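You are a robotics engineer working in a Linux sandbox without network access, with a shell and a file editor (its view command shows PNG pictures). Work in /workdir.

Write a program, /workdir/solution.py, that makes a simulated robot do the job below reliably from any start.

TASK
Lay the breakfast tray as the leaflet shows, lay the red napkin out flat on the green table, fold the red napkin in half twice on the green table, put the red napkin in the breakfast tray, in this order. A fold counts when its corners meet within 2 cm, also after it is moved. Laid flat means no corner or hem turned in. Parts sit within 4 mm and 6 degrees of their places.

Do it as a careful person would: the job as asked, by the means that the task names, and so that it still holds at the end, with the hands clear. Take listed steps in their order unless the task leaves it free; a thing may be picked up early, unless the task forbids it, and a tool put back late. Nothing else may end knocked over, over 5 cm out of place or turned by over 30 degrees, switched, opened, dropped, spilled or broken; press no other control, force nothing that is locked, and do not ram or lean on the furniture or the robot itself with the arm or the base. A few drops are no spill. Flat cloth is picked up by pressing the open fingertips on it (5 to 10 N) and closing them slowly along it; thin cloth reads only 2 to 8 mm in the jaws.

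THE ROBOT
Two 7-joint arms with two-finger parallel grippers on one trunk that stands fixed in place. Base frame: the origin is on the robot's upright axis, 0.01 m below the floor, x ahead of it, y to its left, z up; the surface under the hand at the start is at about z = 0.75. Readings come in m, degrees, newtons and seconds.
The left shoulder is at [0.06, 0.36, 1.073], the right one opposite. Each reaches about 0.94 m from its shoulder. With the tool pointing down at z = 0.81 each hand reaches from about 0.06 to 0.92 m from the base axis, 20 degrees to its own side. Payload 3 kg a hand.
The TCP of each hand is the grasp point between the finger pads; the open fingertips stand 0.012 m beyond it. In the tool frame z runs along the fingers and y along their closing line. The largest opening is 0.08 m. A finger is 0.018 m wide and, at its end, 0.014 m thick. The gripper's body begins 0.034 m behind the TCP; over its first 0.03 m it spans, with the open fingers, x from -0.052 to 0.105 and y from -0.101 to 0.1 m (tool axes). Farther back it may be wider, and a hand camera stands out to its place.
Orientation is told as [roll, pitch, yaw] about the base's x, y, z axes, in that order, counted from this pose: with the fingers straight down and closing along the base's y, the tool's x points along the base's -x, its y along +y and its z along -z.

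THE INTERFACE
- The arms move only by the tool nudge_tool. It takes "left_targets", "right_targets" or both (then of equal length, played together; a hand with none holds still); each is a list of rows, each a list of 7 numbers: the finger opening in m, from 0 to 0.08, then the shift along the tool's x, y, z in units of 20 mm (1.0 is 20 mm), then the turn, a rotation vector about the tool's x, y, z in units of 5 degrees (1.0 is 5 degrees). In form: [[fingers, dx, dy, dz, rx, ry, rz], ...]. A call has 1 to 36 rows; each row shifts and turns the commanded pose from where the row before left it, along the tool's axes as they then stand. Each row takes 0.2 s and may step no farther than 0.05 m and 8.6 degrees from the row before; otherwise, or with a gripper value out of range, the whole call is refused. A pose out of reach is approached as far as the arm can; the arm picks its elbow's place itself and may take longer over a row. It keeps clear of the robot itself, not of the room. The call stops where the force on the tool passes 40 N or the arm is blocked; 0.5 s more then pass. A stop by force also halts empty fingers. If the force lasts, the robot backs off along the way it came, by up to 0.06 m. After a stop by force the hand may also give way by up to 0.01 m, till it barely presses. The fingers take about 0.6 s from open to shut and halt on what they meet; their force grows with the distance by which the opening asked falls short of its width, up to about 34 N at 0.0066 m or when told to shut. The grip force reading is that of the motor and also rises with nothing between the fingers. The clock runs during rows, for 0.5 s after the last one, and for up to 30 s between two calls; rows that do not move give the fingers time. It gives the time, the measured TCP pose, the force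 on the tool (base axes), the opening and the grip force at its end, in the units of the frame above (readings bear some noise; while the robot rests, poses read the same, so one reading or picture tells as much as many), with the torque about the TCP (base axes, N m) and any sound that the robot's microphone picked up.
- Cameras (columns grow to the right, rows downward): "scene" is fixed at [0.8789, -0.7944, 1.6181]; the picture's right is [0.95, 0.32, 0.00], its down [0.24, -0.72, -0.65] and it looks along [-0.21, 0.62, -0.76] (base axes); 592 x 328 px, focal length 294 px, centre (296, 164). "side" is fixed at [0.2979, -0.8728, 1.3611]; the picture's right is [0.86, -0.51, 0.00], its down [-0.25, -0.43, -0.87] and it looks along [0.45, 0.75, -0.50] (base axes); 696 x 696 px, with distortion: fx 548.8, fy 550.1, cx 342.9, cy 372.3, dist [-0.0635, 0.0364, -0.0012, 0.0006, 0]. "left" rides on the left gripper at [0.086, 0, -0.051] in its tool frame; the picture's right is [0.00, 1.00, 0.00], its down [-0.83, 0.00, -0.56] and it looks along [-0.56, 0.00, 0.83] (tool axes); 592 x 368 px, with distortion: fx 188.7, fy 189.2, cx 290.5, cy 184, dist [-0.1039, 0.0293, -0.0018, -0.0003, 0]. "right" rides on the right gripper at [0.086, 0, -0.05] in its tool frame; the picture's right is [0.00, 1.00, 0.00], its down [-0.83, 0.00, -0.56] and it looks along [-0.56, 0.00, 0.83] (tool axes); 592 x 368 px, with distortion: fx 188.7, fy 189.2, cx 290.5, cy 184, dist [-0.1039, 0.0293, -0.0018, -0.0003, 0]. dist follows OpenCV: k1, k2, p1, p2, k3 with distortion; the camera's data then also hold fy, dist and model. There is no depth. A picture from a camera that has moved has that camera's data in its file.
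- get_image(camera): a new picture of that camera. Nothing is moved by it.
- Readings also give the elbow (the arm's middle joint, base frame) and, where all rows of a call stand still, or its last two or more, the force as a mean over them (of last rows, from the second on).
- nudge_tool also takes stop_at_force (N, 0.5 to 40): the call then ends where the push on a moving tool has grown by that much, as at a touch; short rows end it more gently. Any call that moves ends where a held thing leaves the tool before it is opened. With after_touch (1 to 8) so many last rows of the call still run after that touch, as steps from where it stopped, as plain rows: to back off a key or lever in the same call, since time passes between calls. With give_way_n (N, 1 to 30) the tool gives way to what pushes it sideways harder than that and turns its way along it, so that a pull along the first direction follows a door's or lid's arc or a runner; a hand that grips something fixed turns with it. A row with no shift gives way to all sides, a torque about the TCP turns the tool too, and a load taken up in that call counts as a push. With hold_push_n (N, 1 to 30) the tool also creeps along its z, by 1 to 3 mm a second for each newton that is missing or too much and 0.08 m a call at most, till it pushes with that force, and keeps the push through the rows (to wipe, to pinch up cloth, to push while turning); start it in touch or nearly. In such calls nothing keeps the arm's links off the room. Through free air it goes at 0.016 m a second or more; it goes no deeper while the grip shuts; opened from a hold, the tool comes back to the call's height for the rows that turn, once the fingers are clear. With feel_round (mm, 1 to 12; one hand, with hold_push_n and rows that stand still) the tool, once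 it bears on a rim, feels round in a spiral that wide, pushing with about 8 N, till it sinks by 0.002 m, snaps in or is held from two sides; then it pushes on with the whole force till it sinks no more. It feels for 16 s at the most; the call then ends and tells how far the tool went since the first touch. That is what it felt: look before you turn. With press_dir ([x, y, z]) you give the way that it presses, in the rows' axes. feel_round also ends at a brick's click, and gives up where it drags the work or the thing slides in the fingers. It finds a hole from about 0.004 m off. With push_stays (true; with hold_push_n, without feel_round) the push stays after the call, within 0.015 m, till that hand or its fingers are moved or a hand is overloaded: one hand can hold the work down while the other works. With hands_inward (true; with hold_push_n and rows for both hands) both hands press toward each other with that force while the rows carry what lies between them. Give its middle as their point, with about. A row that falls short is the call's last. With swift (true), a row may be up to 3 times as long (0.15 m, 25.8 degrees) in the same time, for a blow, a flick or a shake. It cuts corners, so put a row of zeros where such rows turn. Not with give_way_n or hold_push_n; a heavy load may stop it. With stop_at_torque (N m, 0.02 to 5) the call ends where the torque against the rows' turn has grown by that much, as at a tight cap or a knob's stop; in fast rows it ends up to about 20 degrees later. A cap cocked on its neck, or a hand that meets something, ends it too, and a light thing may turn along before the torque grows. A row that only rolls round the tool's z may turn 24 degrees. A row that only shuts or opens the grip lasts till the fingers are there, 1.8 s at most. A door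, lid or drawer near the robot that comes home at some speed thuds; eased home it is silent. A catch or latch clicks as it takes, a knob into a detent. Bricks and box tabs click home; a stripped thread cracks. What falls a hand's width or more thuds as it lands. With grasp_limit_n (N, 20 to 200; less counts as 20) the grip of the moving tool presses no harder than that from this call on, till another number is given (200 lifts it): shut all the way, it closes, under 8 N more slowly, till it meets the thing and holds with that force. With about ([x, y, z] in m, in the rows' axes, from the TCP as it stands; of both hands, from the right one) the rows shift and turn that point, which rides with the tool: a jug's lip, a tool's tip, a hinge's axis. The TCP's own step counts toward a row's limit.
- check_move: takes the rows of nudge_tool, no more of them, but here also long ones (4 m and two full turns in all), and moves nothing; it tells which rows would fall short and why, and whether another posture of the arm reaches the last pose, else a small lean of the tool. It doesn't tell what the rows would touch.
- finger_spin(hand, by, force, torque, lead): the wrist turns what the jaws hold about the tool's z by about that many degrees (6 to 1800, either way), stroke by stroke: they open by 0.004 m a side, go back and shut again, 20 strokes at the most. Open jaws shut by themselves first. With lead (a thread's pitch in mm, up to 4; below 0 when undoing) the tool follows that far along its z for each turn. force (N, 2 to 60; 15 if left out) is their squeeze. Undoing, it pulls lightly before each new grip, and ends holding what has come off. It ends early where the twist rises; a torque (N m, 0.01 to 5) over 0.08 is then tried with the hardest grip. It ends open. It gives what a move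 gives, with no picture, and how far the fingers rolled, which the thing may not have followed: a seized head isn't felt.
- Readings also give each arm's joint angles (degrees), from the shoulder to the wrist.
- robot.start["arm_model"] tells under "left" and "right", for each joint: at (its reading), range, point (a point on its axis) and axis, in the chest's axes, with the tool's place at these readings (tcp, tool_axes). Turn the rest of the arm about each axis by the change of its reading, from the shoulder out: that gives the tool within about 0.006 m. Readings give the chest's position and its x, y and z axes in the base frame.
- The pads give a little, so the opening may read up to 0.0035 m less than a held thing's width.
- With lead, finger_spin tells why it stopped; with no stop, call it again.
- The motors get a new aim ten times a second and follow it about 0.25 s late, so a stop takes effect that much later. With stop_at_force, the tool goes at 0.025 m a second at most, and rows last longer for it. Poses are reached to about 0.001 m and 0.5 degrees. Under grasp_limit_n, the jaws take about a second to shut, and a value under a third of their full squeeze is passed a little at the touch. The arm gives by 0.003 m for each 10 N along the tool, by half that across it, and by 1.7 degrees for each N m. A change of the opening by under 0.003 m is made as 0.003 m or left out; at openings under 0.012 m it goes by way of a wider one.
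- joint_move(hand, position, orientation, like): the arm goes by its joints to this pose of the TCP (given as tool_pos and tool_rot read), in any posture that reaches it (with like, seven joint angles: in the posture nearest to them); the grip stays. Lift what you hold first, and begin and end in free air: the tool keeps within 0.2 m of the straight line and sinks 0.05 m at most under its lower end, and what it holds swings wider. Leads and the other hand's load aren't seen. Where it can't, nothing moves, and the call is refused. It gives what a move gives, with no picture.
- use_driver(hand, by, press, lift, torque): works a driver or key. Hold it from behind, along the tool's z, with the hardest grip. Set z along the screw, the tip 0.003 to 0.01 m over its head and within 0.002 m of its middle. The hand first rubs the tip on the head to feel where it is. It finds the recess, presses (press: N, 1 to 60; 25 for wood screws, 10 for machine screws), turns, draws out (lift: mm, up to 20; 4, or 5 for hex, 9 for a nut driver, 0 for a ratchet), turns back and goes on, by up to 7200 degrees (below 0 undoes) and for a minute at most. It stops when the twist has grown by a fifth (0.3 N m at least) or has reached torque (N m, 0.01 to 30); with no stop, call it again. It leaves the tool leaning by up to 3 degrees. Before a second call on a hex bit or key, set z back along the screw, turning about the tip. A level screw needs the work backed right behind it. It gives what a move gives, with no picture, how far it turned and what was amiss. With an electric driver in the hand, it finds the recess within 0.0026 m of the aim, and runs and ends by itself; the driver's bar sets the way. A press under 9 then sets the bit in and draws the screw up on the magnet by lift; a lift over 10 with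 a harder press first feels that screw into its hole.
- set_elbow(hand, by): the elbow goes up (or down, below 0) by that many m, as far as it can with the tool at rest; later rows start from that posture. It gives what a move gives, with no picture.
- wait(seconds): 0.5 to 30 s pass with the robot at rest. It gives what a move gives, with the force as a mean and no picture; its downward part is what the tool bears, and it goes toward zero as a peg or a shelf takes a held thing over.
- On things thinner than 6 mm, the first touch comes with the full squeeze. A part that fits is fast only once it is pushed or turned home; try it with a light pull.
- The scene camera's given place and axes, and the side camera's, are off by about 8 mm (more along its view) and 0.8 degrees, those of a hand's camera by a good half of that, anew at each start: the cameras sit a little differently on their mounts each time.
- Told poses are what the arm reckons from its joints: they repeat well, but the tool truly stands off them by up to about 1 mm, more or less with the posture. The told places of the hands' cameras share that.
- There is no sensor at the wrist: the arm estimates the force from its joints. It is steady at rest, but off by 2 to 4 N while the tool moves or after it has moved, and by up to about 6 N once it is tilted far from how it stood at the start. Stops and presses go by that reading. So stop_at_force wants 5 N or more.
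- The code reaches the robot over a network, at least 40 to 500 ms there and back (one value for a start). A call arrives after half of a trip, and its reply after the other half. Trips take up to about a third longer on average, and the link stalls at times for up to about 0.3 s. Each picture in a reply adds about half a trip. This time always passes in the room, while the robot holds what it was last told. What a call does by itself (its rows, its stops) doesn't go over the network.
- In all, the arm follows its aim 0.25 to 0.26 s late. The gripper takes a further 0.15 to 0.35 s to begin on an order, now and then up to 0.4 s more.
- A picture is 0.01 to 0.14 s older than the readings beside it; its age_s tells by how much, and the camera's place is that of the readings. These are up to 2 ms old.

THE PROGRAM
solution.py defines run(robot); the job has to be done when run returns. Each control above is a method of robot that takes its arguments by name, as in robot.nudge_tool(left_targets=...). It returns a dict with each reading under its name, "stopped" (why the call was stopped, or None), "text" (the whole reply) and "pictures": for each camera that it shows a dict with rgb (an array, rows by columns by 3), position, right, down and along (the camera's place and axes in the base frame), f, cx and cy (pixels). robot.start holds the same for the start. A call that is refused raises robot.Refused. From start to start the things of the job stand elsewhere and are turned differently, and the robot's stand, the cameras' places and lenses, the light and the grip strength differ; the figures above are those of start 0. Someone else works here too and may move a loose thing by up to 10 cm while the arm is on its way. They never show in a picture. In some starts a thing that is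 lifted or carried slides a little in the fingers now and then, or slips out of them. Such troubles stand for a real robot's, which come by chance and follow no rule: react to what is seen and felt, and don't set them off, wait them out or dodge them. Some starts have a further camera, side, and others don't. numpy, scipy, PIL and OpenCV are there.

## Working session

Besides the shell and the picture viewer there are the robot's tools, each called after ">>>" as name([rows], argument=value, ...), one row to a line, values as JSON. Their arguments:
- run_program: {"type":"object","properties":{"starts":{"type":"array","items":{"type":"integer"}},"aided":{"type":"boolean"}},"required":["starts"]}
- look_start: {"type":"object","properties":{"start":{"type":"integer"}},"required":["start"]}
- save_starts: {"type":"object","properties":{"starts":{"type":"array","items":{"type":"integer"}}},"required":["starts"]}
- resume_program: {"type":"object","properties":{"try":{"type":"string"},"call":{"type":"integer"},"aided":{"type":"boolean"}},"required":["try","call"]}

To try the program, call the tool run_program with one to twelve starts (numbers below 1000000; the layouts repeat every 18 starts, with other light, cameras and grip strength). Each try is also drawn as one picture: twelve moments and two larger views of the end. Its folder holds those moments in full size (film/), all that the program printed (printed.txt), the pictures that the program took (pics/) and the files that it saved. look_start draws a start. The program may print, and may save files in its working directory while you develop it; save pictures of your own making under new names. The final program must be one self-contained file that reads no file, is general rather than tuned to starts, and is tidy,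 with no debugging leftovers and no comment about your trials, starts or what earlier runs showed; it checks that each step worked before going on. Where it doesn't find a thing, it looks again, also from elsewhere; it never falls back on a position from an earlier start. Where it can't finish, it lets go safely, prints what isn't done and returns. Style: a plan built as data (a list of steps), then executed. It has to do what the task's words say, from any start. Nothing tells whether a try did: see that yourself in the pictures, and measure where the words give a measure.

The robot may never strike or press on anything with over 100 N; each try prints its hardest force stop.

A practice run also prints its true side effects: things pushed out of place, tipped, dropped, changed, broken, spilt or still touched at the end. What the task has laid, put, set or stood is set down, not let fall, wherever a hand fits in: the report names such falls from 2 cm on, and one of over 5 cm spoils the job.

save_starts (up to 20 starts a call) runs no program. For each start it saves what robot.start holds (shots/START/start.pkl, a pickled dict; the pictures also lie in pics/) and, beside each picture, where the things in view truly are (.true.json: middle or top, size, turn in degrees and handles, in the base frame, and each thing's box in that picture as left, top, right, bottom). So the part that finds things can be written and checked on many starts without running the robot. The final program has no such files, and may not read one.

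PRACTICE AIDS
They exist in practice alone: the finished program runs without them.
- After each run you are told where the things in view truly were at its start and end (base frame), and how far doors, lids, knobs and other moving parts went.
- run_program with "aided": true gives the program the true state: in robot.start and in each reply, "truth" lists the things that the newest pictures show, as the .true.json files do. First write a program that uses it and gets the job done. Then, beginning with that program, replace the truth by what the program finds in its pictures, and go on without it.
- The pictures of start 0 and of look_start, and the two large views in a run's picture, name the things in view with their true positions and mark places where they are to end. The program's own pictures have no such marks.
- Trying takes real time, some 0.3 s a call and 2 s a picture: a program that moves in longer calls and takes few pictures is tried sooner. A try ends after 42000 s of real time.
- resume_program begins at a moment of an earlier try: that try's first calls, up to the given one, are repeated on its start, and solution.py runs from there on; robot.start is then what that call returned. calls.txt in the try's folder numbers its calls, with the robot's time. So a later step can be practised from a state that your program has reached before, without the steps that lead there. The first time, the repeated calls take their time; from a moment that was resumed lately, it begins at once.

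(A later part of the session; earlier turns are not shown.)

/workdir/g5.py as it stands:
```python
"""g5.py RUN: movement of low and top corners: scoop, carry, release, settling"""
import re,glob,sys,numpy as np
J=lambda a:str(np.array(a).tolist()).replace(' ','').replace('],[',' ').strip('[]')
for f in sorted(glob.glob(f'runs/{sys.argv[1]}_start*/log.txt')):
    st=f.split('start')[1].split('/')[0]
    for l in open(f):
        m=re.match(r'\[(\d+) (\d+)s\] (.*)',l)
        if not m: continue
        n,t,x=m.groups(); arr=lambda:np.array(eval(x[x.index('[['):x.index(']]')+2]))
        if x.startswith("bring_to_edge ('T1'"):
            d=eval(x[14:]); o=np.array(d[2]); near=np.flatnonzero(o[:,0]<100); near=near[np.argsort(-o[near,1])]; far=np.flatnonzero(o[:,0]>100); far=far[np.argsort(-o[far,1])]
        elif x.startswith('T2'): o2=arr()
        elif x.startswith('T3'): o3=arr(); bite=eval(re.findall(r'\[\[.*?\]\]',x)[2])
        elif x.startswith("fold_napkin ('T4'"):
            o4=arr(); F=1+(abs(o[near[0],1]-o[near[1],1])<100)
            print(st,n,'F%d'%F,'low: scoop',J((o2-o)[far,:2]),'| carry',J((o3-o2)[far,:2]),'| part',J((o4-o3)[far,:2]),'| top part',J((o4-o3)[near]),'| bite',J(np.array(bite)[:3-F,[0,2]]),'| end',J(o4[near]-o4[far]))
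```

>>> run_program(starts=[110,112,114,115,117,100,120,122,123,125], aided=true)

```text
start 110: the program ran to its end; ended at 1564 s after 874 calls; force stops 0; side effects: none; picture: runs/146_start110/film.png
truly, at the start (base frame, m): blue juice glass middle [0.755, 0.413, 0.78], turned 133.0 degrees; white egg cup middle [0.455, 0.335, 0.765], turned -88.0 degrees; small honey jar middle [0.609, 0.254, 0.762], turned -82.0 degrees; salt shaker middle [0.509, 0.405, 0.771], turned 140.0 degrees; white egg middle [0.595, 0.383, 0.759], turned 120.0 degrees; red napkin middle [0.642, 0.093, 0.761], its own corners [[0.568, 0.149, 0.748], [0.549, 0.065, 0.745], [0.634, 0.053, 0.764], [0.702, 0.159, 0.739]], 26% lying open; green table top [0.727, 0.054, 0.739], turned -80.0 degrees; breakfast tray top [0.6, -0.297, 0.745], turned -80.0 degrees; egg rest middle [0.411, 0.416, 0.746], turned -80.0 degrees
truly, at the end (base frame, m): blue juice glass middle [0.741, -0.191, 0.786], turned 136.0 degrees; white egg cup middle [0.751, -0.249, 0.771], turned -176.0 degrees; small honey jar middle [0.759, -0.303, 0.768], turned -22.0 degrees; salt shaker middle [0.769, -0.355, 0.777], turned -160.0 degrees; white egg middle [0.752, -0.249, 0.809], turned 175.0 degrees; red napkin middle [0.598, -0.298, 0.748], its own corners [[0.496, -0.221, 0.75], [0.495, -0.227, 0.746], [0.493, -0.22, 0.745], [0.501, -0.24, 0.749]], 25% lying open; green table top [0.727, 0.054, 0.739], turned -80.0 degrees; breakfast tray top [0.601, -0.296, 0.745], turned -80.0 degrees; egg rest middle [0.411, 0.416, 0.746], turned -80.0 degrees

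start 112: the program ran to its end; ended at 1989 s after 1036 calls; force stops 0; side effects: none; picture: runs/146_start112/film.png
truly, at the start (base frame, m): blue juice glass middle [0.539, 0.211, 0.779], turned -38.0 degrees; white egg cup middle [0.732, 0.215, 0.764], turned -128.0 degrees; small honey jar middle [0.532, 0.292, 0.761], turned -101.0 degrees; salt shaker middle [0.619, 0.324, 0.77], turned -69.0 degrees; white egg middle [0.762, 0.306, 0.758], turned -45.0 degrees; red napkin middle [0.632, -0.028, 0.759], its own corners [[0.583, 0.066, 0.738], [0.535, -0.026, 0.747], [0.603, -0.16, 0.738], [0.708, 0.006, 0.738]], 28% lying open; green table top [0.744, -0.025, 0.738], turned -96.0 degrees; breakfast tray top [0.527, -0.33, 0.744], turned -96.0 degrees; egg rest middle [0.538, 0.408, 0.745], turned -96.0 degrees; breakfast tray middle [0.561, -0.333, 0.747], turned -96.0 degrees; breakfast tray leaflet middle [0.937, -0.257, 0.87], turned -94.0 degrees
truly, at the end (base frame, m): blue juice glass middle [0.688, -0.267, 0.785], turned -38.0 degrees; white egg cup middle [0.682, -0.326, 0.77], turned 127.0 degrees; small honey jar middle [0.677, -0.381, 0.767], turned -56.0 degrees; salt shaker middle [0.671, -0.434, 0.776], turned -24.0 degrees; white egg middle [0.682, -0.326, 0.808], turned -155.0 degrees; red napkin middle [0.525, -0.33, 0.747], its own corners [[0.445, -0.247, 0.763], [0.451, -0.235, 0.748], [0.451, -0.231, 0.747], [0.441, -0.232, 0.75]], 25% lying open; green table top [0.744, -0.025, 0.738], turned -96.0 degrees; breakfast tray top [0.527, -0.33, 0.744], turned -96.0 degrees; egg rest middle [0.538, 0.408, 0.745], turned -96.0 degrees; breakfast tray middle [0.561, -0.333, 0.747], turned -96.0 degrees

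start 114: the program ran to its end; ended at 1146 s after 530 calls; force stops 0; side effects: none; picture: runs/146_start114/film.png
truly, at the start (base frame, m): blue juice glass middle [0.812, -0.028, 0.773], turned 33.0 degrees; white egg cup middle [0.561, 0.148, 0.758], turned -75.0 degrees; small honey jar middle [0.54, 0.062, 0.755], turned -172.0 degrees; salt shaker middle [0.746, 0.219, 0.764], turned 164.0 degrees; white egg middle [0.477, 0.208, 0.752], turned 14.0 degrees; red napkin middle [0.666, -0.08, 0.755], its own corners [[0.629, 0.014, 0.732], [0.575, -0.072, 0.734], [0.631, -0.118, 0.783], [0.732, -0.069, 0.732]], 25% lying open; green table top [0.704, -0.141, 0.732], turned -100.0 degrees; breakfast tray top [0.468, -0.431, 0.738], turned -100.0 degrees; breakfast tray middle [0.502, -0.437, 0.741], turned -100.0 degrees; egg rest middle [0.526, 0.305, 0.739], turned -100.0 degrees
truly, at the end (base frame, m): blue juice glass middle [0.634, -0.379, 0.779], turned 49.0 degrees; white egg cup middle [0.625, -0.437, 0.764], turned 151.0 degrees; small honey jar middle [0.616, -0.493, 0.761], turned -112.0 degrees; salt shaker middle [0.606, -0.545, 0.77], turned -165.0 degrees; white egg middle [0.626, -0.437, 0.802], turned 142.0 degrees; red napkin middle [0.472, -0.433, 0.741], its own corners [[0.403, -0.338, 0.751], [0.397, -0.325, 0.738], [0.399, -0.33, 0.739], [0.417, -0.335, 0.74]], 27% lying open; green table top [0.704, -0.141, 0.732], turned -100.0 degrees; breakfast tray top [0.468, -0.431, 0.738], turned -100.0 degrees; breakfast tray middle [0.502, -0.437, 0.741], turned -100.0 degrees; egg rest middle [0.526, 0.305, 0.739], turned -100.0 degrees

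start 115: the program ran to its end; ended at 1182 s after 595 calls; force stops 0; side effects: none; picture: runs/146_start115/film.png
truly, at the start (base frame, m): blue juice glass middle [0.682, 0.247, 0.785], turned -34.0 degrees; white egg cup middle [0.599, 0.129, 0.77], turned 44.0 degrees; small honey jar middle [0.743, 0.007, 0.767], turned -94.0 degrees; salt shaker middle [0.455, 0.145, 0.776], turned -88.0 degrees; white egg middle [0.517, 0.248, 0.764], turned 46.0 degrees; red napkin middle [0.606, -0.141, 0.764], its own corners [[0.62, -0.041, 0.751], [0.515, -0.115, 0.749], [0.532, -0.257, 0.745], [0.705, -0.144, 0.745]], 31% lying open; green table top [0.658, -0.129, 0.744], turned -88.0 degrees; breakfast tray top [0.488, -0.461, 0.75], turned -88.0 degrees; breakfast tray leaflet middle [0.874, -0.34, 0.877], turned -84.0 degrees; breakfast tray middle [0.522, -0.46, 0.753], turned -88.0 degrees; egg rest middle [0.391, 0.27, 0.751], turned -88.0 degrees
truly, at the end (base frame, m): blue juice glass middle [0.639, -0.374, 0.791], turned -34.0 degrees; white egg cup middle [0.642, -0.434, 0.776], turned -61.0 degrees; small honey jar middle [0.645, -0.491, 0.773], turned -49.0 degrees; salt shaker middle [0.646, -0.543, 0.782], turned -41.0 degrees; white egg middle [0.642, -0.433, 0.815], turned -146.0 degrees; red napkin middle [0.486, -0.459, 0.753], its own corners [[0.39, -0.378, 0.752], [0.388, -0.373, 0.751], [0.397, -0.385, 0.756], [0.396, -0.374, 0.758]], 25% lying open; green table top [0.658, -0.129, 0.744], turned -88.0 degrees; breakfast tray top [0.488, -0.461, 0.75], turned -88.0 degrees; egg rest middle [0.391, 0.27, 0.751], turned -88.0 degrees; breakfast tray middle [0.522, -0.46, 0.753], turned -88.0 degrees

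start 117: the program ran to its end; ended at 1160 s after 591 calls; force stops 0; side effects: none; picture: runs/146_start117/film.png
truly, at the start (base frame, m): blue juice glass middle [0.584, 0.149, 0.777], turned -14.0 degrees; white egg cup middle [0.763, 0.372, 0.762], turned -86.0 degrees; small honey jar middle [0.684, 0.113, 0.759], turned 65.0 degrees; salt shaker middle [0.529, 0.282, 0.768], turned 170.0 degrees; white egg middle [0.365, 0.164, 0.756], turned 11.0 degrees; red napkin middle [0.54, -0.046, 0.756], its own corners [[0.482, 0.032, 0.737], [0.451, -0.057, 0.739], [0.503, -0.097, 0.745], [0.655, -0.046, 0.737]], 28% lying open; green table top [0.649, -0.058, 0.736], turned -86.0 degrees; breakfast tray top [0.489, -0.396, 0.742], turned -86.0 degrees; breakfast tray middle [0.523, -0.394, 0.745], turned -86.0 degrees; egg rest middle [0.369, 0.332, 0.743], turned -86.0 degrees; breakfast tray leaflet middle [0.883, -0.261, 0.869], turned -88.0 degrees
truly, at the end (base frame, m): blue juice glass middle [0.638, -0.306, 0.783], turned -14.0 degrees; white egg cup middle [0.643, -0.364, 0.768], turned 169.0 degrees; small honey jar middle [0.648, -0.421, 0.765], turned 110.0 degrees; salt shaker middle [0.65, -0.472, 0.774], turned -146.0 degrees; white egg middle [0.643, -0.364, 0.807], turned 154.0 degrees; red napkin middle [0.494, -0.398, 0.746], its own corners [[0.391, -0.314, 0.743], [0.403, -0.326, 0.748], [0.397, -0.322, 0.747], [0.395, -0.308, 0.743]], 26% lying open; green table top [0.649, -0.058, 0.736], turned -86.0 degrees; breakfast tray top [0.49, -0.396, 0.742], turned -86.0 degrees; egg rest middle [0.369, 0.332, 0.743], turned -86.0 degrees; breakfast tray middle [0.523, -0.394, 0.745], turned -86.0 degrees

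start 100: the program ran to its end; ended at 1585 s after 715 calls; force stops 0; side effects: none; picture: runs/146_start100/film.png
truly, at the start (base frame, m): blue juice glass middle [0.653, 0.185, 0.78], turned -46.0 degrees; white egg cup middle [0.465, 0.211, 0.765], turned 55.0 degrees; small honey jar middle [0.385, 0.039, 0.762], turned -172.0 degrees; salt shaker middle [0.368, 0.197, 0.771], turned -148.0 degrees; white egg middle [0.635, 0.03, 0.759], turned 80.0 degrees; red napkin middle [0.472, -0.13, 0.76], its own corners [[0.403, -0.066, 0.739], [0.387, -0.183, 0.742], [0.461, -0.231, 0.75], [0.555, -0.049, 0.739]], 27% lying open; green table top [0.563, -0.142, 0.739], turned -91.0 degrees; breakfast tray top [0.371, -0.462, 0.745], turned -91.0 degrees; breakfast tray leaflet middle [0.754, -0.312, 0.871], turned -90.0 degrees; breakfast tray middle [0.405, -0.463, 0.748], turned -91.0 degrees
truly, at the end (base frame, m): blue juice glass middle [0.528, -0.387, 0.786], turned -46.0 degrees; white egg cup middle [0.526, -0.445, 0.771], turned -54.0 degrees; small honey jar middle [0.526, -0.502, 0.768], turned -127.0 degrees; salt shaker middle [0.523, -0.555, 0.777], turned -104.0 degrees; white egg middle [0.526, -0.445, 0.809], turned 149.0 degrees; red napkin middle [0.375, -0.466, 0.749], its own corners [[0.292, -0.368, 0.761], [0.31, -0.402, 0.75], [0.284, -0.389, 0.749], [0.299, -0.373, 0.759]], 26% lying open; green table top [0.563, -0.142, 0.739], turned -91.0 degrees; breakfast tray top [0.371, -0.462, 0.745], turned -91.0 degrees; breakfast tray middle [0.405, -0.463, 0.748], turned -91.0 degrees; egg rest middle [0.323, 0.274, 0.746], turned -91.0 degrees

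start 120: the program ran to its end; ended at 5011 s after 2355 calls; force stops 0; side effects: none; picture: runs/146_start120/film.png
truly, at the start (base frame, m): blue juice glass middle [0.415, 0.173, 0.777], turned 135.0 degrees; white egg cup middle [0.519, 0.329, 0.762], turned 177.0 degrees; small honey jar middle [0.582, 0.159, 0.759], turned 178.0 degrees; salt shaker middle [0.357, 0.264, 0.768], turned 96.0 degrees; white egg middle [0.713, 0.264, 0.756], turned -61.0 degrees; red napkin middle [0.472, 0.002, 0.757], its own corners [[0.479, 0.105, 0.747], [0.388, 0.028, 0.74], [0.431, -0.035, 0.774], [0.567, 0.044, 0.742]], 24% lying open; green table top [0.615, -0.044, 0.736], turned -86.0 degrees; breakfast tray top [0.452, -0.38, 0.742], turned -86.0 degrees; breakfast tray leaflet middle [0.82, -0.263, 0.869], turned -85.0 degrees; egg rest middle [0.338, 0.349, 0.743], turned -86.0 degrees; breakfast tray middle [0.486, -0.378, 0.745], turned -86.0 degrees
truly, at the end (base frame, m): blue juice glass middle [0.602, -0.29, 0.783], turned 135.0 degrees; white egg cup middle [0.604, -0.351, 0.768], turned 71.0 degrees; small honey jar middle [0.608, -0.406, 0.765], turned -137.0 degrees; salt shaker middle [0.612, -0.459, 0.774], turned 156.0 degrees; white egg middle [0.604, -0.351, 0.806], turned 154.0 degrees; red napkin middle [0.529, 0.174, 0.74], its own corners [[0.317, 0.043, 0.749], [0.622, -0.04, 0.741], [0.741, 0.272, 0.737], [0.424, 0.381, 0.74]], 84% lying open; green table top [0.615, -0.044, 0.736], turned -86.0 degrees; breakfast tray top [0.452, -0.38, 0.742], turned -86.0 degrees; breakfast tray leaflet middle [0.82, -0.263, 0.869], turned -85.0 degrees; egg rest middle [0.338, 0.349, 0.743], turned -86.0 degrees

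start 122: the program ran to its end; ended at 1477 s after 756 calls; force stops 0; side effects: none; picture: runs/146_start122/film.png
truly, at the start (base frame, m): blue juice glass middle [0.846, 0.377, 0.785], turned 19.0 degrees; white egg cup middle [0.713, 0.344, 0.77], turned 113.0 degrees; small honey jar middle [0.514, 0.157, 0.767], turned 167.0 degrees; salt shaker middle [0.605, 0.303, 0.776], turned -51.0 degrees; white egg middle [0.73, 0.142, 0.764], turned -180.0 degrees; red napkin middle [0.695, -0.086, 0.765], its own corners [[0.651, 0.014, 0.745], [0.606, -0.091, 0.749], [0.661, -0.127, 0.782], [0.796, -0.088, 0.745]], 29% lying open; green table top [0.777, -0.071, 0.744], turned -88.0 degrees; breakfast tray top [0.603, -0.402, 0.75], turned -88.0 degrees; egg rest middle [0.514, 0.331, 0.751], turned -88.0 degrees; breakfast tray middle [0.637, -0.401, 0.753], turned -88.0 degrees; breakfast tray leaflet middle [1.016, -0.245, 0.877], turned -89.0 degrees
truly, at the end (base frame, m): blue juice glass middle [0.755, -0.317, 0.791], turned 20.0 degrees; white egg cup middle [0.758, -0.376, 0.776], turned -7.0 degrees; small honey jar middle [0.759, -0.433, 0.773], turned -148.0 degrees; salt shaker middle [0.762, -0.486, 0.782], turned -5.0 degrees; white egg middle [0.758, -0.377, 0.815], turned 152.0 degrees; red napkin middle [0.601, -0.402, 0.754], its own corners [[0.508, -0.327, 0.755], [0.508, -0.318, 0.757], [0.521, -0.311, 0.752], [0.506, -0.313, 0.751]], 24% lying open; green table top [0.777, -0.071, 0.744], turned -88.0 degrees; breakfast tray top [0.604, -0.402, 0.75], turned -88.0 degrees; egg rest middle [0.514, 0.331, 0.751], turned -88.0 degrees

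start 123: the program ran to its end; ended at 2635 s after 1140 calls; force stops 0; side effects: none; picture: runs/146_start123/film.png
truly, at the start (base frame, m): blue juice glass middle [0.49, 0.337, 0.787], turned -174.0 degrees; white egg cup middle [0.555, 0.174, 0.772], turned -148.0 degrees; small honey jar middle [0.376, 0.054, 0.769], turned -19.0 degrees; salt shaker middle [0.727, 0.175, 0.778], turned 178.0 degrees; white egg middle [0.378, 0.264, 0.782], turned -64.0 degrees; red napkin middle [0.498, -0.021, 0.767], its own corners [[0.467, 0.069, 0.746], [0.398, -0.027, 0.752], [0.472, -0.067, 0.771], [0.604, 0.018, 0.746]], 26% lying open; green table top [0.615, -0.088, 0.746], turned -96.0 degrees; breakfast tray top [0.401, -0.394, 0.752], turned -96.0 degrees; breakfast tray middle [0.435, -0.397, 0.755], turned -96.0 degrees; egg rest middle [0.378, 0.264, 0.753], turned -64.0 degrees; breakfast tray leaflet middle [0.826, -0.344, 0.878], turned -95.0 degrees
truly, at the end (base frame, m): blue juice glass middle [0.563, -0.33, 0.793], turned -175.0 degrees; white egg cup middle [0.558, -0.388, 0.778], turned 108.0 degrees; small honey jar middle [0.551, -0.446, 0.775], turned 71.0 degrees; salt shaker middle [0.547, -0.498, 0.784], turned -122.0 degrees; white egg middle [0.558, -0.388, 0.816], turned -19.0 degrees; red napkin middle [0.401, -0.392, 0.755], its own corners [[0.324, -0.294, 0.756], [0.328, -0.294, 0.757], [0.322, -0.302, 0.761], [0.316, -0.292, 0.752]], 25% lying open; green table top [0.615, -0.088, 0.746], turned -96.0 degrees; breakfast tray top [0.401, -0.394, 0.752], turned -96.0 degrees; breakfast tray middle [0.435, -0.397, 0.755], turned -96.0 degrees; egg rest middle [0.378, 0.263, 0.753], turned -64.0 degrees

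start 125: the program ran to its end; ended at 1318 s after 719 calls; force stops 0; side effects: none; picture: runs/146_start125/film.png
truly, at the start (base frame, m): blue juice glass middle [0.72, 0.231, 0.772], turned -173.0 degrees; white egg cup middle [0.795, 0.382, 0.757], turned -89.0 degrees; small honey jar middle [0.659, 0.448, 0.754], turned 91.0 degrees; salt shaker middle [0.518, 0.418, 0.763], turned 147.0 degrees; white egg middle [0.399, 0.325, 0.751], turned 119.0 degrees; red napkin middle [0.627, 0.045, 0.752], its own corners [[0.566, 0.141, 0.732], [0.538, 0.019, 0.739], [0.616, -0.046, 0.78], [0.687, 0.07, 0.732]], 29% lying open; green table top [0.757, 0.068, 0.732], turned -81.0 degrees; breakfast tray top [0.623, -0.28, 0.737], turned -81.0 degrees; egg rest middle [0.449, 0.437, 0.738], turned -81.0 degrees; breakfast tray middle [0.657, -0.275, 0.74], turned -81.0 degrees
truly, at the end (base frame, m): blue juice glass middle [0.765, -0.179, 0.778], turned -172.0 degrees; white egg cup middle [0.774, -0.237, 0.763], turned -177.0 degrees; small honey jar middle [0.781, -0.294, 0.76], turned 150.0 degrees; salt shaker middle [0.789, -0.346, 0.769], turned -153.0 degrees; white egg middle [0.774, -0.237, 0.802], turned 158.0 degrees; red napkin middle [0.623, -0.282, 0.741], its own corners [[0.523, -0.205, 0.741], [0.523, -0.214, 0.741], [0.523, -0.218, 0.749], [0.518, -0.207, 0.738]], 26% lying open; green table top [0.757, 0.068, 0.732], turned -81.0 degrees; breakfast tray top [0.623, -0.28, 0.737], turned -81.0 degrees; egg rest middle [0.449, 0.437, 0.738], turned -81.0 degrees
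```

```bash
cd /workdir && ls && wc -l src/* && python g5.py 146 2>&1 | head -60; python g2.py 146 2>&1 | head -60
```

```text
J.pkl
__pycache__
arm_model.pkl
ba.pkl
ba.py
build.sh
cc.py
dev
ed.py
ex.sh
f2.py
f3.py
flat.pkl
fv.py
g1.py
g2.py
g3.py
g4.py
g5.py
ik.py
jt.py
lay.py
lg.sh
lib.py
lint.py
ln.sh
mem.sh
mock.py
mont.py
nl.sh
pad.py
pad2.py
pics
q.py
runs
rv.py
sh.py
shots
sm.py
solution.py
sp.py
sq.py
src
src_old1
src_old10
src_old11
src_old12
src_old13
src_old2
src_old3
src_old4
src_old5
src_old6
src_old7
src_old8
src_old9
start0
sv.py
t1.py
t10.py
t11.py
t12.py
t13.py
t14.py
t15.py
t16.py
t17.py
t18.py
t19.py
t1b.py
t2.py
t20.py
t21.py
t22.py
t23.py
t24.py
t25.py
t26.py
t27.py
t3.py
t30.py
t31.py
t32.py
t33.py
t34.py
t4.py
t5.py
t6.py
t7.py
t8.py
t9.py
t_list.py
tables.pkl
tc.py
tops.py
tv1.py
tv2.py
tv3.py
tv4.py
tv5.py
vis.py
   135 src/10_base.py
   134 src/20_shapes.py
   179 src/30_view.py
   179 src/40_world.py
   204 src/50_arms.py
   190 src/60_bench.py
   336 src/70_parts.py
   152 src/80_cloth.py
   271 src/85_lift.py
   308 src/90_napkin.py
   189 src/92_fold.py
    79 src/93_tray.py
    62 src/95_plan.py
  2418 total
100 615 F1 low: scoop 0,0 0,0 | carry 2,-1 11,13 | part 2,3 3,-6 | top part 19,3,-17 21,-7,17 | bite 27,4 -12,-3 | end 2,3,1 -28,11,19
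100 674 F2 low: scoop -4,-4 -5,-4 | carry 5,-2 10,-1 | part 3,2 3,2 | top part 47,2,-32 44,-4,-22 | bite 8,15 | end 27,-3,4 32,12,1
110 605 F1 low: scoop 0,0 0,0 | carry 2,2 8,-2 | part 0,0 2,2 | top part 0,6,0 53,-4,-8 | bite 31,-8 25,0 | end 1,11,2 0,14,5
110 837 F2 low: scoop 0,0 0,0 | carry 6,0 4,0 | part 2,-1 0,-1 | top part 10,3,-12 20,-2,-30 | bite 34,-1 | end -4,0,3 0,0,3
112 455 F1 low: scoop 0,0 0,0 | carry 5,-1 8,0 | part 1,0 -1,1 | top part 19,5,-28 19,-1,-13 | bite 15,18 16,12 | end -5,1,2 -8,-6,0
112 510 F2 low: scoop 0,0 0,0 | carry 7,-1 8,-3 | part 7,2 3,1 | top part 30,1,-27 40,4,-29 | bite 11,20 | end -6,-1,-1 2,6,2
112 729 F1 low: scoop 0,0 0,0 | carry 3,-4 10,-2 | part 0,0 4,-3 | top part 15,1,-9 18,-1,-20 | bite 11,15 17,16 | end -9,-3,20 -5,-10,-2
112 782 F2 low: scoop 0,0 0,0 | carry 10,6 10,1 | part 2,-1 0,-1 | top part 28,-5,-17 39,0,-33 | bite 9,25 | end 2,1,3 5,1,1
112 946 F1 low: scoop 0,0 0,0 | carry 0,-1 5,1 | part 0,0 2,-1 | top part 17,4,-18 19,-1,-20 | bite 9,12 10,13 | end -5,-2,7 -8,0,-4
112 999 F2 low: scoop 1,0 0,0 | carry 8,8 10,7 | part 2,4 2,4 | top part 16,5,-3 36,13,-25 | bite 9,18 | end -19,-3,14 0,2,2
114 439 F1 low: scoop 0,0 0,0 | carry 10,-1 13,-4 | part 0,3 4,1 | top part 20,-3,8 36,-2,-30 | bite -1,-11 15,15 | end -15,-22,11 -1,5,1
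114 493 F2 low: scoop 0,0 0,0 | carry 5,-1 6,-1 | part 2,2 2,1 | top part 28,3,-18 28,6,-15 | bite -8,4 | end -7,-1,12 -2,-20,1
115 501 F1 low: scoop 0,0 0,0 | carry 1,0 13,1 | part -1,0 2,-1 | top part 19,0,-28 27,-3,-25 | bite 22,10 22,16 | end -1,1,0 -1,1,11
115 558 F2 low: scoop 0,0 0,0 | carry 6,-3 11,-3 | part 6,6 1,6 | top part 21,3,-24 37,4,-27 | bite 13,19 | end -7,-4,2 6,-8,7
117 496 F1 low: scoop 0,0 0,0 | carry 2,0 5,2 | part 0,-2 1,0 | top part 26,-5,-27 12,-3,-26 | bite 19,12 27,8 | end 5,-8,1 -5,-9,0
117 554 F2 low: scoop 0,0 0,0 | carry -2,1 -1,0 | part 0,0 0,1 | top part 21,2,-19 20,4,-23 | bite 15,17 | end -3,0,4 -12,1,5
120 1684 F1 low: scoop 0,0 0,0 | carry 10,-3 7,-2 | part 1,0 0,0 | top part 26,3,-14 16,1,-16 | bite 29,6 35,2 | end -11,-5,12 -8,6,6
120 1742 F2 low: scoop 0,0 1,0 | carry 3,4 5,4 | part 2,2 3,2 | top part 33,7,-20 42,2,-39 | bite 10,21 | end 1,-7,13 12,-13,0
120 2153 F1 low: scoop -5,1 -6,2 | carry 7,-2 -1,0 | part 0,0 0,0 | top part 33,-4,3 21,-3,-25 | bite 18,-4 5,14 | end 14,-6,15 3,14,-3
120 2211 F2 low: scoop -2,-1 -1,-1 | carry 6,0 2,0 | part -3,5 -2,5 | top part 15,11,-30 28,-1,-25 | bite 6,18 | end 16,3,0 1,-16,5
122 509 F1 low: scoop 0,0 0,0 | carry 2,3 8,0 | part 1,-1 0,0 | top part 26,5,-31 16,-2,-25 | bite 8,19 12,14 | end 3,-8,-1 -12,1,1
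122 719 F2 low: scoop 0,0 0,0 | carry -2,-4 -3,-4 | part 1,-1 3,-1 | top part 13,-1,-9 21,1,-17 | bite 36,12 | end -12,5,4 -6,16,4
123 424 F1 low: scoop 0,0 0,0 | carry -1,-2 5,1 | part 0,0 2,0 | top part 20,4,-27 24,0,-26 | bite 15,11 23,12 | end -1,0,1 -2,-2,7
123 482 F2 low: scoop 0,0 0,0 | carry -5,-1 0,0 | part 2,0 1,0 | top part 17,1,-17 22,3,-21 | bite 16,13 | end -4,3,4 -3,1,2
123 1041 F1 low: scoop 0,0 0,0 | carry 5,-2 10,1 | part 0,1 1,-2 | top part 9,-5,-2 20,0,-18 | bite 18,2 23,11 | end -14,-7,17 -9,-1,11
123 1101 F2 low: scoop 0,0 0,0 | carry -1,1 -4,1 | part 2,0 4,0 | top part 17,1,-15 26,0,-25 | bite 12,13 | end -6,-2,11 4,-3,1
125 627 F1 low: scoop 0,0 0,0 | carry 6,-1 4,0 | part 4,-1 -1,-1 | top part 16,4,-22 19,-2,-21 | bite 28,13 31,13 | end -6,-4,8 -3,-1,3
125 682 F2 low: scoop 0,0 0,0 | carry 1,-1 3,-1 | part 0,1 0,0 | top part 20,2,-19 22,5,-23 | bite 11,15 | end -2,1,8 -3,3,1
100 618 F1 est [[7,-4],[0,-6]] drag [[4,2],[14,7]] est3 [[3,-6],[-12,-11]] top [[2,3,1],[-28,11,19]] True [183 377 185 365] 3 [3 3 4 7] 
100 677 F2 est [[9,-2],[22,25]] drag [4,-4] rel est3: low [[-5,-2,1],[-14,-28,5]] top [[22,-5,5],[18,-16,6]] True [190 188 192 182] 7 [9 8 5 9] 
110 608 F1 est [[11,11],[3,3]] drag [[2,2],[10,0]] est3 [[9,9],[-9,2]] top [[1,11,2],[0,14,5]] True [185 376 184 370] 1 [6 3 2 1] 
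110 840 F2 est [[11,0],[-2,1]] drag [8,-1] rel est3: low [[-5,-2,1],[4,-3,0]] top [[-9,-2,4],[4,-3,3]] True [185 189 185 185] 1 [3 6 4 4] 
112 458 F1 est [[0,-2],[2,-6]] drag [[6,-1],[7,1]] est3 [[-5,1],[-7,-7]] top [[-5,1,2],[-8,-6,0]] True [182 373 184 371] 3 [4 3 3 7] 
112 513 F2 est [[5,0],[-1,8]] drag [14,1] rel est3: low [[9,1,5],[12,-10,3]] top [[3,0,4],[14,-4,5]] True [183 184 189 183] 3 [4 2 3 5] 
112 732 F1 est [[3,-5],[8,-8]] drag [[3,-4],[14,-5]] est3 [[-5,4],[-2,-11]] top [[-9,-3,20],[-5,-10,-2]] True [185 371 184 370] 5 [3 3 4 7] 
112 785 F2 est [[8,2],[-2,5]] drag [12,5] rel est3: low [[0,-3,4],[8,-11,4]] top [[2,-2,7],[13,-10,5]] True [192 187 191 183] 2 [9 3 6 7] 
112 949 F1 est [[2,-2],[4,-4]] drag [[0,-1],[7,0]] est3 [[-2,4],[-6,-6]] top [[-5,-2,7],[-8,0,-4]] True [182 374 187 371] 3 [3 3 2 8] 
112 1002 F2 est [[3,2],[3,11]] drag [11,12] rel est3: low [[8,10,5],[9,0,3]] top [[-11,7,19],[9,2,5]] True [187 187 186 185] 1 [7 4 2 4] 
114 442 F1 est [[-3,5],[0,3]] drag [[10,2],[17,-3]] est3 [[-13,-1],[-18,1]] top [[-15,-22,11],[-1,5,1]] True [180 377 185 370] 4 [4 5 3 3] 
114 496 F2 est [[-1,2],[4,2]] drag [7,1] rel est3: low [[8,0,0],[4,-1,1]] top [[1,-1,12],[2,-21,2]] True [189 187 187 185] 3 [7 4 6 2] 
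115 504 F1 est [[0,1],[2,-5]] drag [[0,0],[15,0]] est3 [[0,1],[-11,0]] top [[-1,1,0],[-1,1,11]] True [185 376 184 373] 2 [4 4 2 6] 
115 561 F2 est [[7,-6],[5,-6]] drag [12,3] rel est3: low [[2,5,2],[4,5,1]] top [[-5,1,4],[10,-3,8]] True [188 187 185 183] 2 [6 4 4 4] 
117 499 F1 est [[4,-3],[1,0]] drag [[2,-2],[6,2]] est3 [[-2,3],[-5,-2]] top [[5,-8,1],[-5,-9,0]] True [183 371 186 376] 3 [4 3 2 5] 
117 557 F2 est [[5,-3],[-2,1]] drag [-2,1] rel est3: low [[-3,3,1],[5,-1,1]] top [[-6,3,5],[-7,0,6]] True [191 186 184 186] 1 [5 7 4 2] 
120 1687 F1 est [[5,-2],[0,0]] drag [[11,-3],[7,-2]] est3 [[-9,2],[-7,3]] top [[-11,-5,12],[-8,6,6]] True [185 379 185 374] 4 [4 3 3 2] 
120 1745 F2 est [[0,0],[6,4]] drag [5,6] rel est3: low [[5,5,1],[3,1,2]] top [[6,-2,14],[15,-12,2]] True [193 190 183 189] 2 [11  3  3  3] 
120 2156 F1 est [[2,-3],[0,-7]] drag [[2,-1],[-7,2]] est3 [[0,-2],[1,-1]] top [[14,-6,15],[3,14,-3]] True [176 357 184 378] 12 [6 2 2 9] 
120 2214 F2 est [[23,-2],[9,1]] drag [1,4] rel est3: low [[-11,6,1],[1,3,1]] top [[5,9,1],[2,-13,6]] False [198 176 160 190] 7 [ 7 10 12  8] 
122 512 F1 est [[1,-2],[3,4]] drag [[3,2],[8,0]] est3 [[-4,-2],[-9,-2]] top [[3,-8,-1],[-12,1,1]] True [184 368 183 369] 4 [3 5 3 5] 
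122 722 F2 est [[2,1],[1,12]] drag [-1,-5] rel est3: low [[-1,-5,1],[1,-16,2]] top [[-13,0,5],[-5,0,6]] True [186 183 185 185] 3 [6 2 3 5] 
123 427 F1 est [[-2,2],[-1,-1]] drag [[-1,-2],[7,1]] est3 [[-1,4],[-8,-3]] top [[-1,0,1],[-2,-2,7]] True [184 369 183 367] 4 [5 6 1 6] 
123 485 F2 est [[-1,-1],[-2,1]] drag [-3,-1] rel est3: low [[-6,-1,0],[-1,-2,2]] top [[-10,2,4],[-4,-1,4]] True [186 183 188 183] 2 [4 3 4 4] 
123 1044 F1 est [[-2,-5],[2,-1]] drag [[5,-1],[11,-1]] est3 [[-4,0],[-9,-1]] top [[-14,-7,17],[-9,-1,11]] True [184 369 186 372] 3 [1 1 3 5] 
123 1104 F2 est [[-1,-3],[-1,5]] drag [1,1] rel est3: low [[-1,5,0],[-2,-3,1]] top [[-7,3,11],[2,-6,2]] True [189 184 187 185] 2 [4 6 2 6] 
125 630 F1 est [[3,1],[-3,-4]] drag [[10,-2],[3,-1]] est3 [[-5,4],[-3,-4]] top [[-6,-4,8],[-3,-1,3]] True [184 377 184 366] 3 [4 3 3 4] 
125 685 F2 est [[6,-4],[5,1]] drag [1,0] rel est3: low [[-4,0,1],[-1,-6,3]] top [[-6,1,9],[-4,-3,4]] True [184 186 185 186] 1 [6 5 4 4] 
```

```bash
cd /workdir && cat src/92_fold.py
```

```text
# ---------------------------------------------------------------- folding the napkin

# The napkin is folded away from the robot, by an end that hangs over the table's near edge.
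# A fold has a width, the least that the jaws read on its layers, for each hand whether it takes a loose corner,
# and a distance by which the fingertips stop short of the far corners.
Fold = namedtuple("Fold", "width reads loose short")
FIRST_FOLD = Fold(NAPKIN, 0.001, np.array([1, 1]), 0.019)
SECOND_FOLD = Fold(NAPKIN / 2, 0.00195, np.array([1, 0]), 0.026)
CORNER_INSET, LOOSE_GAP = 0.02, 0.016
# The bites to try in turn: how far the end hangs over, how much farther in a loose corner is taken,
# and the most that the jaws may read.
Bite = namedtuple("Bite", "overhang inward reads")
BITES = [Bite(0.021, 0.0, 0.0029), Bite(0.021, 0.018, 0.0029), Bite(0.015, 0.018, 0.0029), Bite(0.026, 0.01, 0.016)]
# The lower fingertip scoops the hanging end up while the fingers shut. Each line tells where that tip is,
# ahead of the table's edge and above it, how far the fingers tilt ahead, their opening, and the rows to get there.
SCOOP = np.array([[-0.030, 0.020, 35, OPEN, 5],
                  [-0.028, -0.016, 35, OPEN, 5],
                  [-0.004, -0.028, 35, OPEN, 7],
                  [-0.010, -0.014, 35, OPEN, 3],
                  [-0.008, 0.004, 40, OPEN, 4],
                  [-0.008, 0.006, 35, 0.03, 10],
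                  [-0.002, 0.014, 30, 0.014, 6],
                  [0.008, 0.022, 25, 0.0, 6]])
# Joint angles like those from which an arm scoops: close to its shoulder, and farther off.
TUCKED_IN, SPREAD_WIDE = [10, 10, 20, 155, -60, 40], [-45, 50, 85, 150, -95, 65]
# A point on the upper front edge of the robot's own platform.
PLATFORM_EDGE = np.array([0.165, 0, 0.744])
PALM_EDGES = box((-0.019, 0.019), (-0.104, 0.104), (-0.09, -0.034), 0.008)


def napkin_frame(bench, sheet, length, width, tolerance):
    """The frame under the middle of a napkin that ought to have this size, and its quadrangle."""
    quadrangle = sheet.quadrangle(bench.facing)
    if max(quadrangle.stray, *abs(quadrangle.sides - [length, width] * 2)) > tolerance:
        raise Undone("the napkin has lost its shape")
    corners = quadrangle.corners
    bench.napkin, bench.facing = at_height(corners.mean(axis=0), bench.top), bearing([1, -1, -1, 1] @ corners)
    return level_frame(bench.napkin, bench.facing), quadrangle


def folding_place(bench, fold):
    """A frame on the table's near edge, as squarely before the robot as the things on the table allow."""
    def cost(edge):
        cloth = placed(edge, box((0.02, NAPKIN), (-fold.width / 2, fold.width / 2), (0, 0), 0.02))
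        hands = [edge @ tool_frame(pose([ahead, side * (fold.width / 2 - CORNER_INSET), 0.024], -90 * side))
                 for ahead, side in product((0.25, 0.28, 0.31), (1, -1))]
        lacking = [0.045 - bench.chart.read(off_things, cloth).min(),
                   0.015 - min(bench.clearance(placed(tool, HAND_BODY), 2) for tool in hands)]
        return abs(placed(edge, [0.1, 0, 0])[1]) + 20 * np.maximum(lacking, 0).sum()

    off_things = bench.chart.distance_to(bench.fixed > 0)
    return min((bench.table @ level_frame([-bench.table_half[0], along, 0]) for along in np.arange(-0.3, 0.3, 0.005)),
               key=cost)


def bring_to_edge(bench, fold, overhang, insets):
    """Slide the napkin till one end hangs over the table's edge; gives where to take that end, and the far corners.

    The end is measured while it still lies on the table, and later known by the far corners.
    """
    edge, lengths = folding_place(bench, fold), None
    roomy = folding_place(bench, FIRST_FOLD) @ level_frame([NAPKIN / 2 + 0.04, 0, 0])
    for _ in range(8):
        sheet = look_at_napkin(bench)
        middle, (corners, _, tips, *_) = napkin_frame(bench, sheet, NAPKIN - overhang / 2, fold.width, 0.032)
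        far, turn = corners[[0, 3]], bearing((inverse(middle) @ edge)[:, 0])
        if bench.within_edges(corners).min() > 0.008:
            near = tips[1:3] + (insets[:, None] - 0.003) * unit(tips[2:0:-1] - tips[1:3])
            lengths = (sheet.edge[cdist(near, sheet.edge).argmin(axis=1)] - far) @ middle[:3, :3]
        motions = [roomy @ level_frame([abs(left) / 1000, 0, 0], -left) @ inverse(middle)
                   for left in np.array([0, 0.45, 0.7, 1]) * turn if abs(turn - left) < 55]
        if lengths is not None and abs(turn) < 25:
            near = far + lengths @ middle[:3, :3].T
            if abs(placed(inverse(edge), near)[:, 0] + overhang).max() < 0.005:
                return near, far
            end = level_frame(at_height(near.mean(axis=0), bench.top), bearing(near[0] - near[1]) - 90)
            motions.insert(0, edge @ level_frame([-overhang - 0.002, 0, 0]) @ inverse(end))
        if not any(slide_on_table(bench, sheet, motion) for motion in motions):
            break
    shake_out(bench, look_at_napkin(bench))
    raise Undone("the napkin can't be slid to the table's edge")


class Flip:
    """The way of one hand that takes a corner at the table's edge and turns it over onto a far one.

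    Its camera is on the outer side. Far from its shoulder, the fingers tilt ahead.
    """

    def __init__(self, arms, hand, edge, fold, near, far, inset, lean):
        self.arms, self.hand, self.side, self.far, self.lean = arms, hand, SIDE[hand], far, lean
        self.to_corner = [fold.short, self.side * (inset - 0.002), 0]
        self.site = edge @ level_frame([0, placed(inverse(edge), near)[1], 0])

    def fingers_at(self, tip, tilt, gap=0.0):
        """The pose in which the fingers tilt ahead and the lower one ends at this offset from the site."""
        tip, ahead = placed(self.site, tip), self.site[:3, 0]
        tilt = max(tilt, np.interp(norm(self.arms.outward(self.hand, tip)), (0.78, 0.88), (0, 24)))
        p = tipped(pose(tip, bearing(ahead) - 90 * self.side, self.lean), ahead, tilt)
        return np.r_[placed(tool_frame(p), [0, self.side * gap / 2, -FINGERTIP]), p[3:]]

    def scooping(self, ahead, above, tilt, gap):
        """The pose for a moment of the scoop: less tilted to clear the platform, less deep to clear the table."""
        for tilt in np.arange(tilt, 0, -0.5):
            p = self.fingers_at([ahead, 0, max(above, 0.006 - gap * np.sin(np.radians(tilt)))], tilt, gap)
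            beyond, _, over = (placed(tool_frame(p), PALM_EDGES) - PLATFORM_EDGE).T
            if (over + 2.5 * np.maximum(beyond, 0)).min() > 0:
                break
        return p

    def carrying(self, share):
        """The pose after this share of an arc that is flat enough to leave the lower half where it lies."""
        start = np.array([SCOOP[-1, 0], 0, SCOOP[-1, 1]])
        end = at_height(placed(inverse(self.site), self.far) - self.to_corner, 0.012)
        tip = start + (end - start) * (0.6 * share + 0.2 * (1 - np.cos(np.pi * share)))
        rise = 0.133 * (0.6 * (1 - abs(2 * share - 1)) + 0.4 * np.sin(np.pi * share))
        return self.fingers_at(tip + rise * UP, np.interp(share, (0, 0.35), (SCOOP[-1, 2], 0)))

    def parting(self):
        """Going on to this pose, the opened fingers lay the corner down, while the palm stays back."""
        tip = placed(inverse(self.site) @ tool_frame(self.carrying(1)), FINGERTIP * UP)
        return self.fingers_at(tip + [0.035, 0, 0.004], 18, LOOSE_GAP)


def plan_flips(bench, fold, bite):
    """A flip for each hand. Close to its shoulder a hand leans inward, as far as the other one leaves room."""
    arms, edge, insets = bench.arms, folding_place(bench, fold), CORNER_INSET + bite.inward * fold.loose
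    near, far = bring_to_edge(bench, fold, bite.overhang, insets)
    leans = np.interp([norm(arms.outward(hand, point)) for hand, point in zip(HANDS, near)], (0.24, 0.4), (30, 0))
    leans -= max(leans.sum() - np.degrees((norm(near[0] - near[1]) - 0.135) / 0.265), 0) / 2
    return {hand: Flip(arms, hand, edge, fold, *details) for hand, *details in zip(HANDS, near, far, insets, leans)}


def scoop(arms, flips, lines):
    for start, end in zip(lines, lines[1:]):
        moments = np.linspace(start[:4], end[:4], int(end[4]) + 1)[1:]
        arms.glide({hand: [flip.scooping(*moment) for moment in moments] for hand, flip in flips.items()}, end[3])


def take_by_end(bench, fold):
    """Take the napkin's near end by its two faces where it hangs over the table's edge; gives the flips."""
    arms = bench.arms
    for bite in BITES:
        flips = plan_flips(bench, fold, bite)
        above = {hand: [flip.fingers_at([0.06, 0.02 * flip.side, 0.13], 15, OPEN)] for hand, flip in flips.items()}
        arms.move(above)
        for hand, flip in flips.items():
            arms.swing(hand, arms.aim[hand], SPREAD_WIDE if norm(arms.outward(hand, flip.site[:, 3])) > 0.35 else TUCKED_IN)
        arms.move({hand: [flip.scooping(*SCOOP[0, :4])] for hand, flip in flips.items()}, 0.12)
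        scoop(arms, flips, SCOOP)
        if all(fold.reads < arms.opening(hand) < bite.reads for hand in HANDS):
            return flips
        scoop(arms, flips, SCOOP[[-1, 5, 4, 0]])
        arms.move(above)
    shake_out(bench, look_at_napkin(bench))
    raise Undone("the fingers did not catch the hem neatly")


def fold_napkin(bench, fold):
    """Take the near corners and lay them on the far ones, which are looked at once more on the way."""
    def carry(shares):
        arms.move({hand: [flip.carrying(share) for share in shares] for hand, flip in flips.items()}, 0.08)

    arms, flips = bench.arms, take_by_end(bench, fold)
    carry(np.linspace(0, 0.75, 12)[1:])
    for flip, corner in product(flips.values(), Sheet(bench, [arms.look(hand) for hand in HANDS]).corners):
        if corner.squareness > SQUARE_ENOUGH and norm(corner.point - flip.far) < 0.03:
            flip.far = corner.point
    carry(np.linspace(0.75, 1, 5)[1:])
    held = all(arms.opening(hand) > fold.reads for hand in HANDS)
    arms.jaws(dict.fromkeys(HANDS, LOOSE_GAP), 5, slides={hand: side * LOOSE_GAP / 2 for hand, side in SIDE.items()})
    arms.move({hand: [flip.parting()] for hand, flip in flips.items()}, 0.04)
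    bench.napkin, bench.facing = bench.napkin + NAPKIN / 4 * bench.table[:3, 0], bench.facing - 90
    if not held:
        raise Undone("the napkin slipped from the fingers")


def judge_fold(bench, sheet, fold):
    """Where corners do not meet, one layer stands out, and the outline is larger than half of what it was."""
    _, sides, _, stray, bluntness = sheet.quadrangle(bench.facing + 90)
    excess = (sides - [NAPKIN / 2, fold.width] * 2) / np.sqrt([1, 2 * fold.width / NAPKIN] * 2)
    if abs(excess).max() > 0.0105 or max(stray, *bluntness) > 0.013:
        raise Undone("the fold is askew")


def check_fold(bench, fold):
    judge_fold(bench, look_at_napkin(bench), fold)
```

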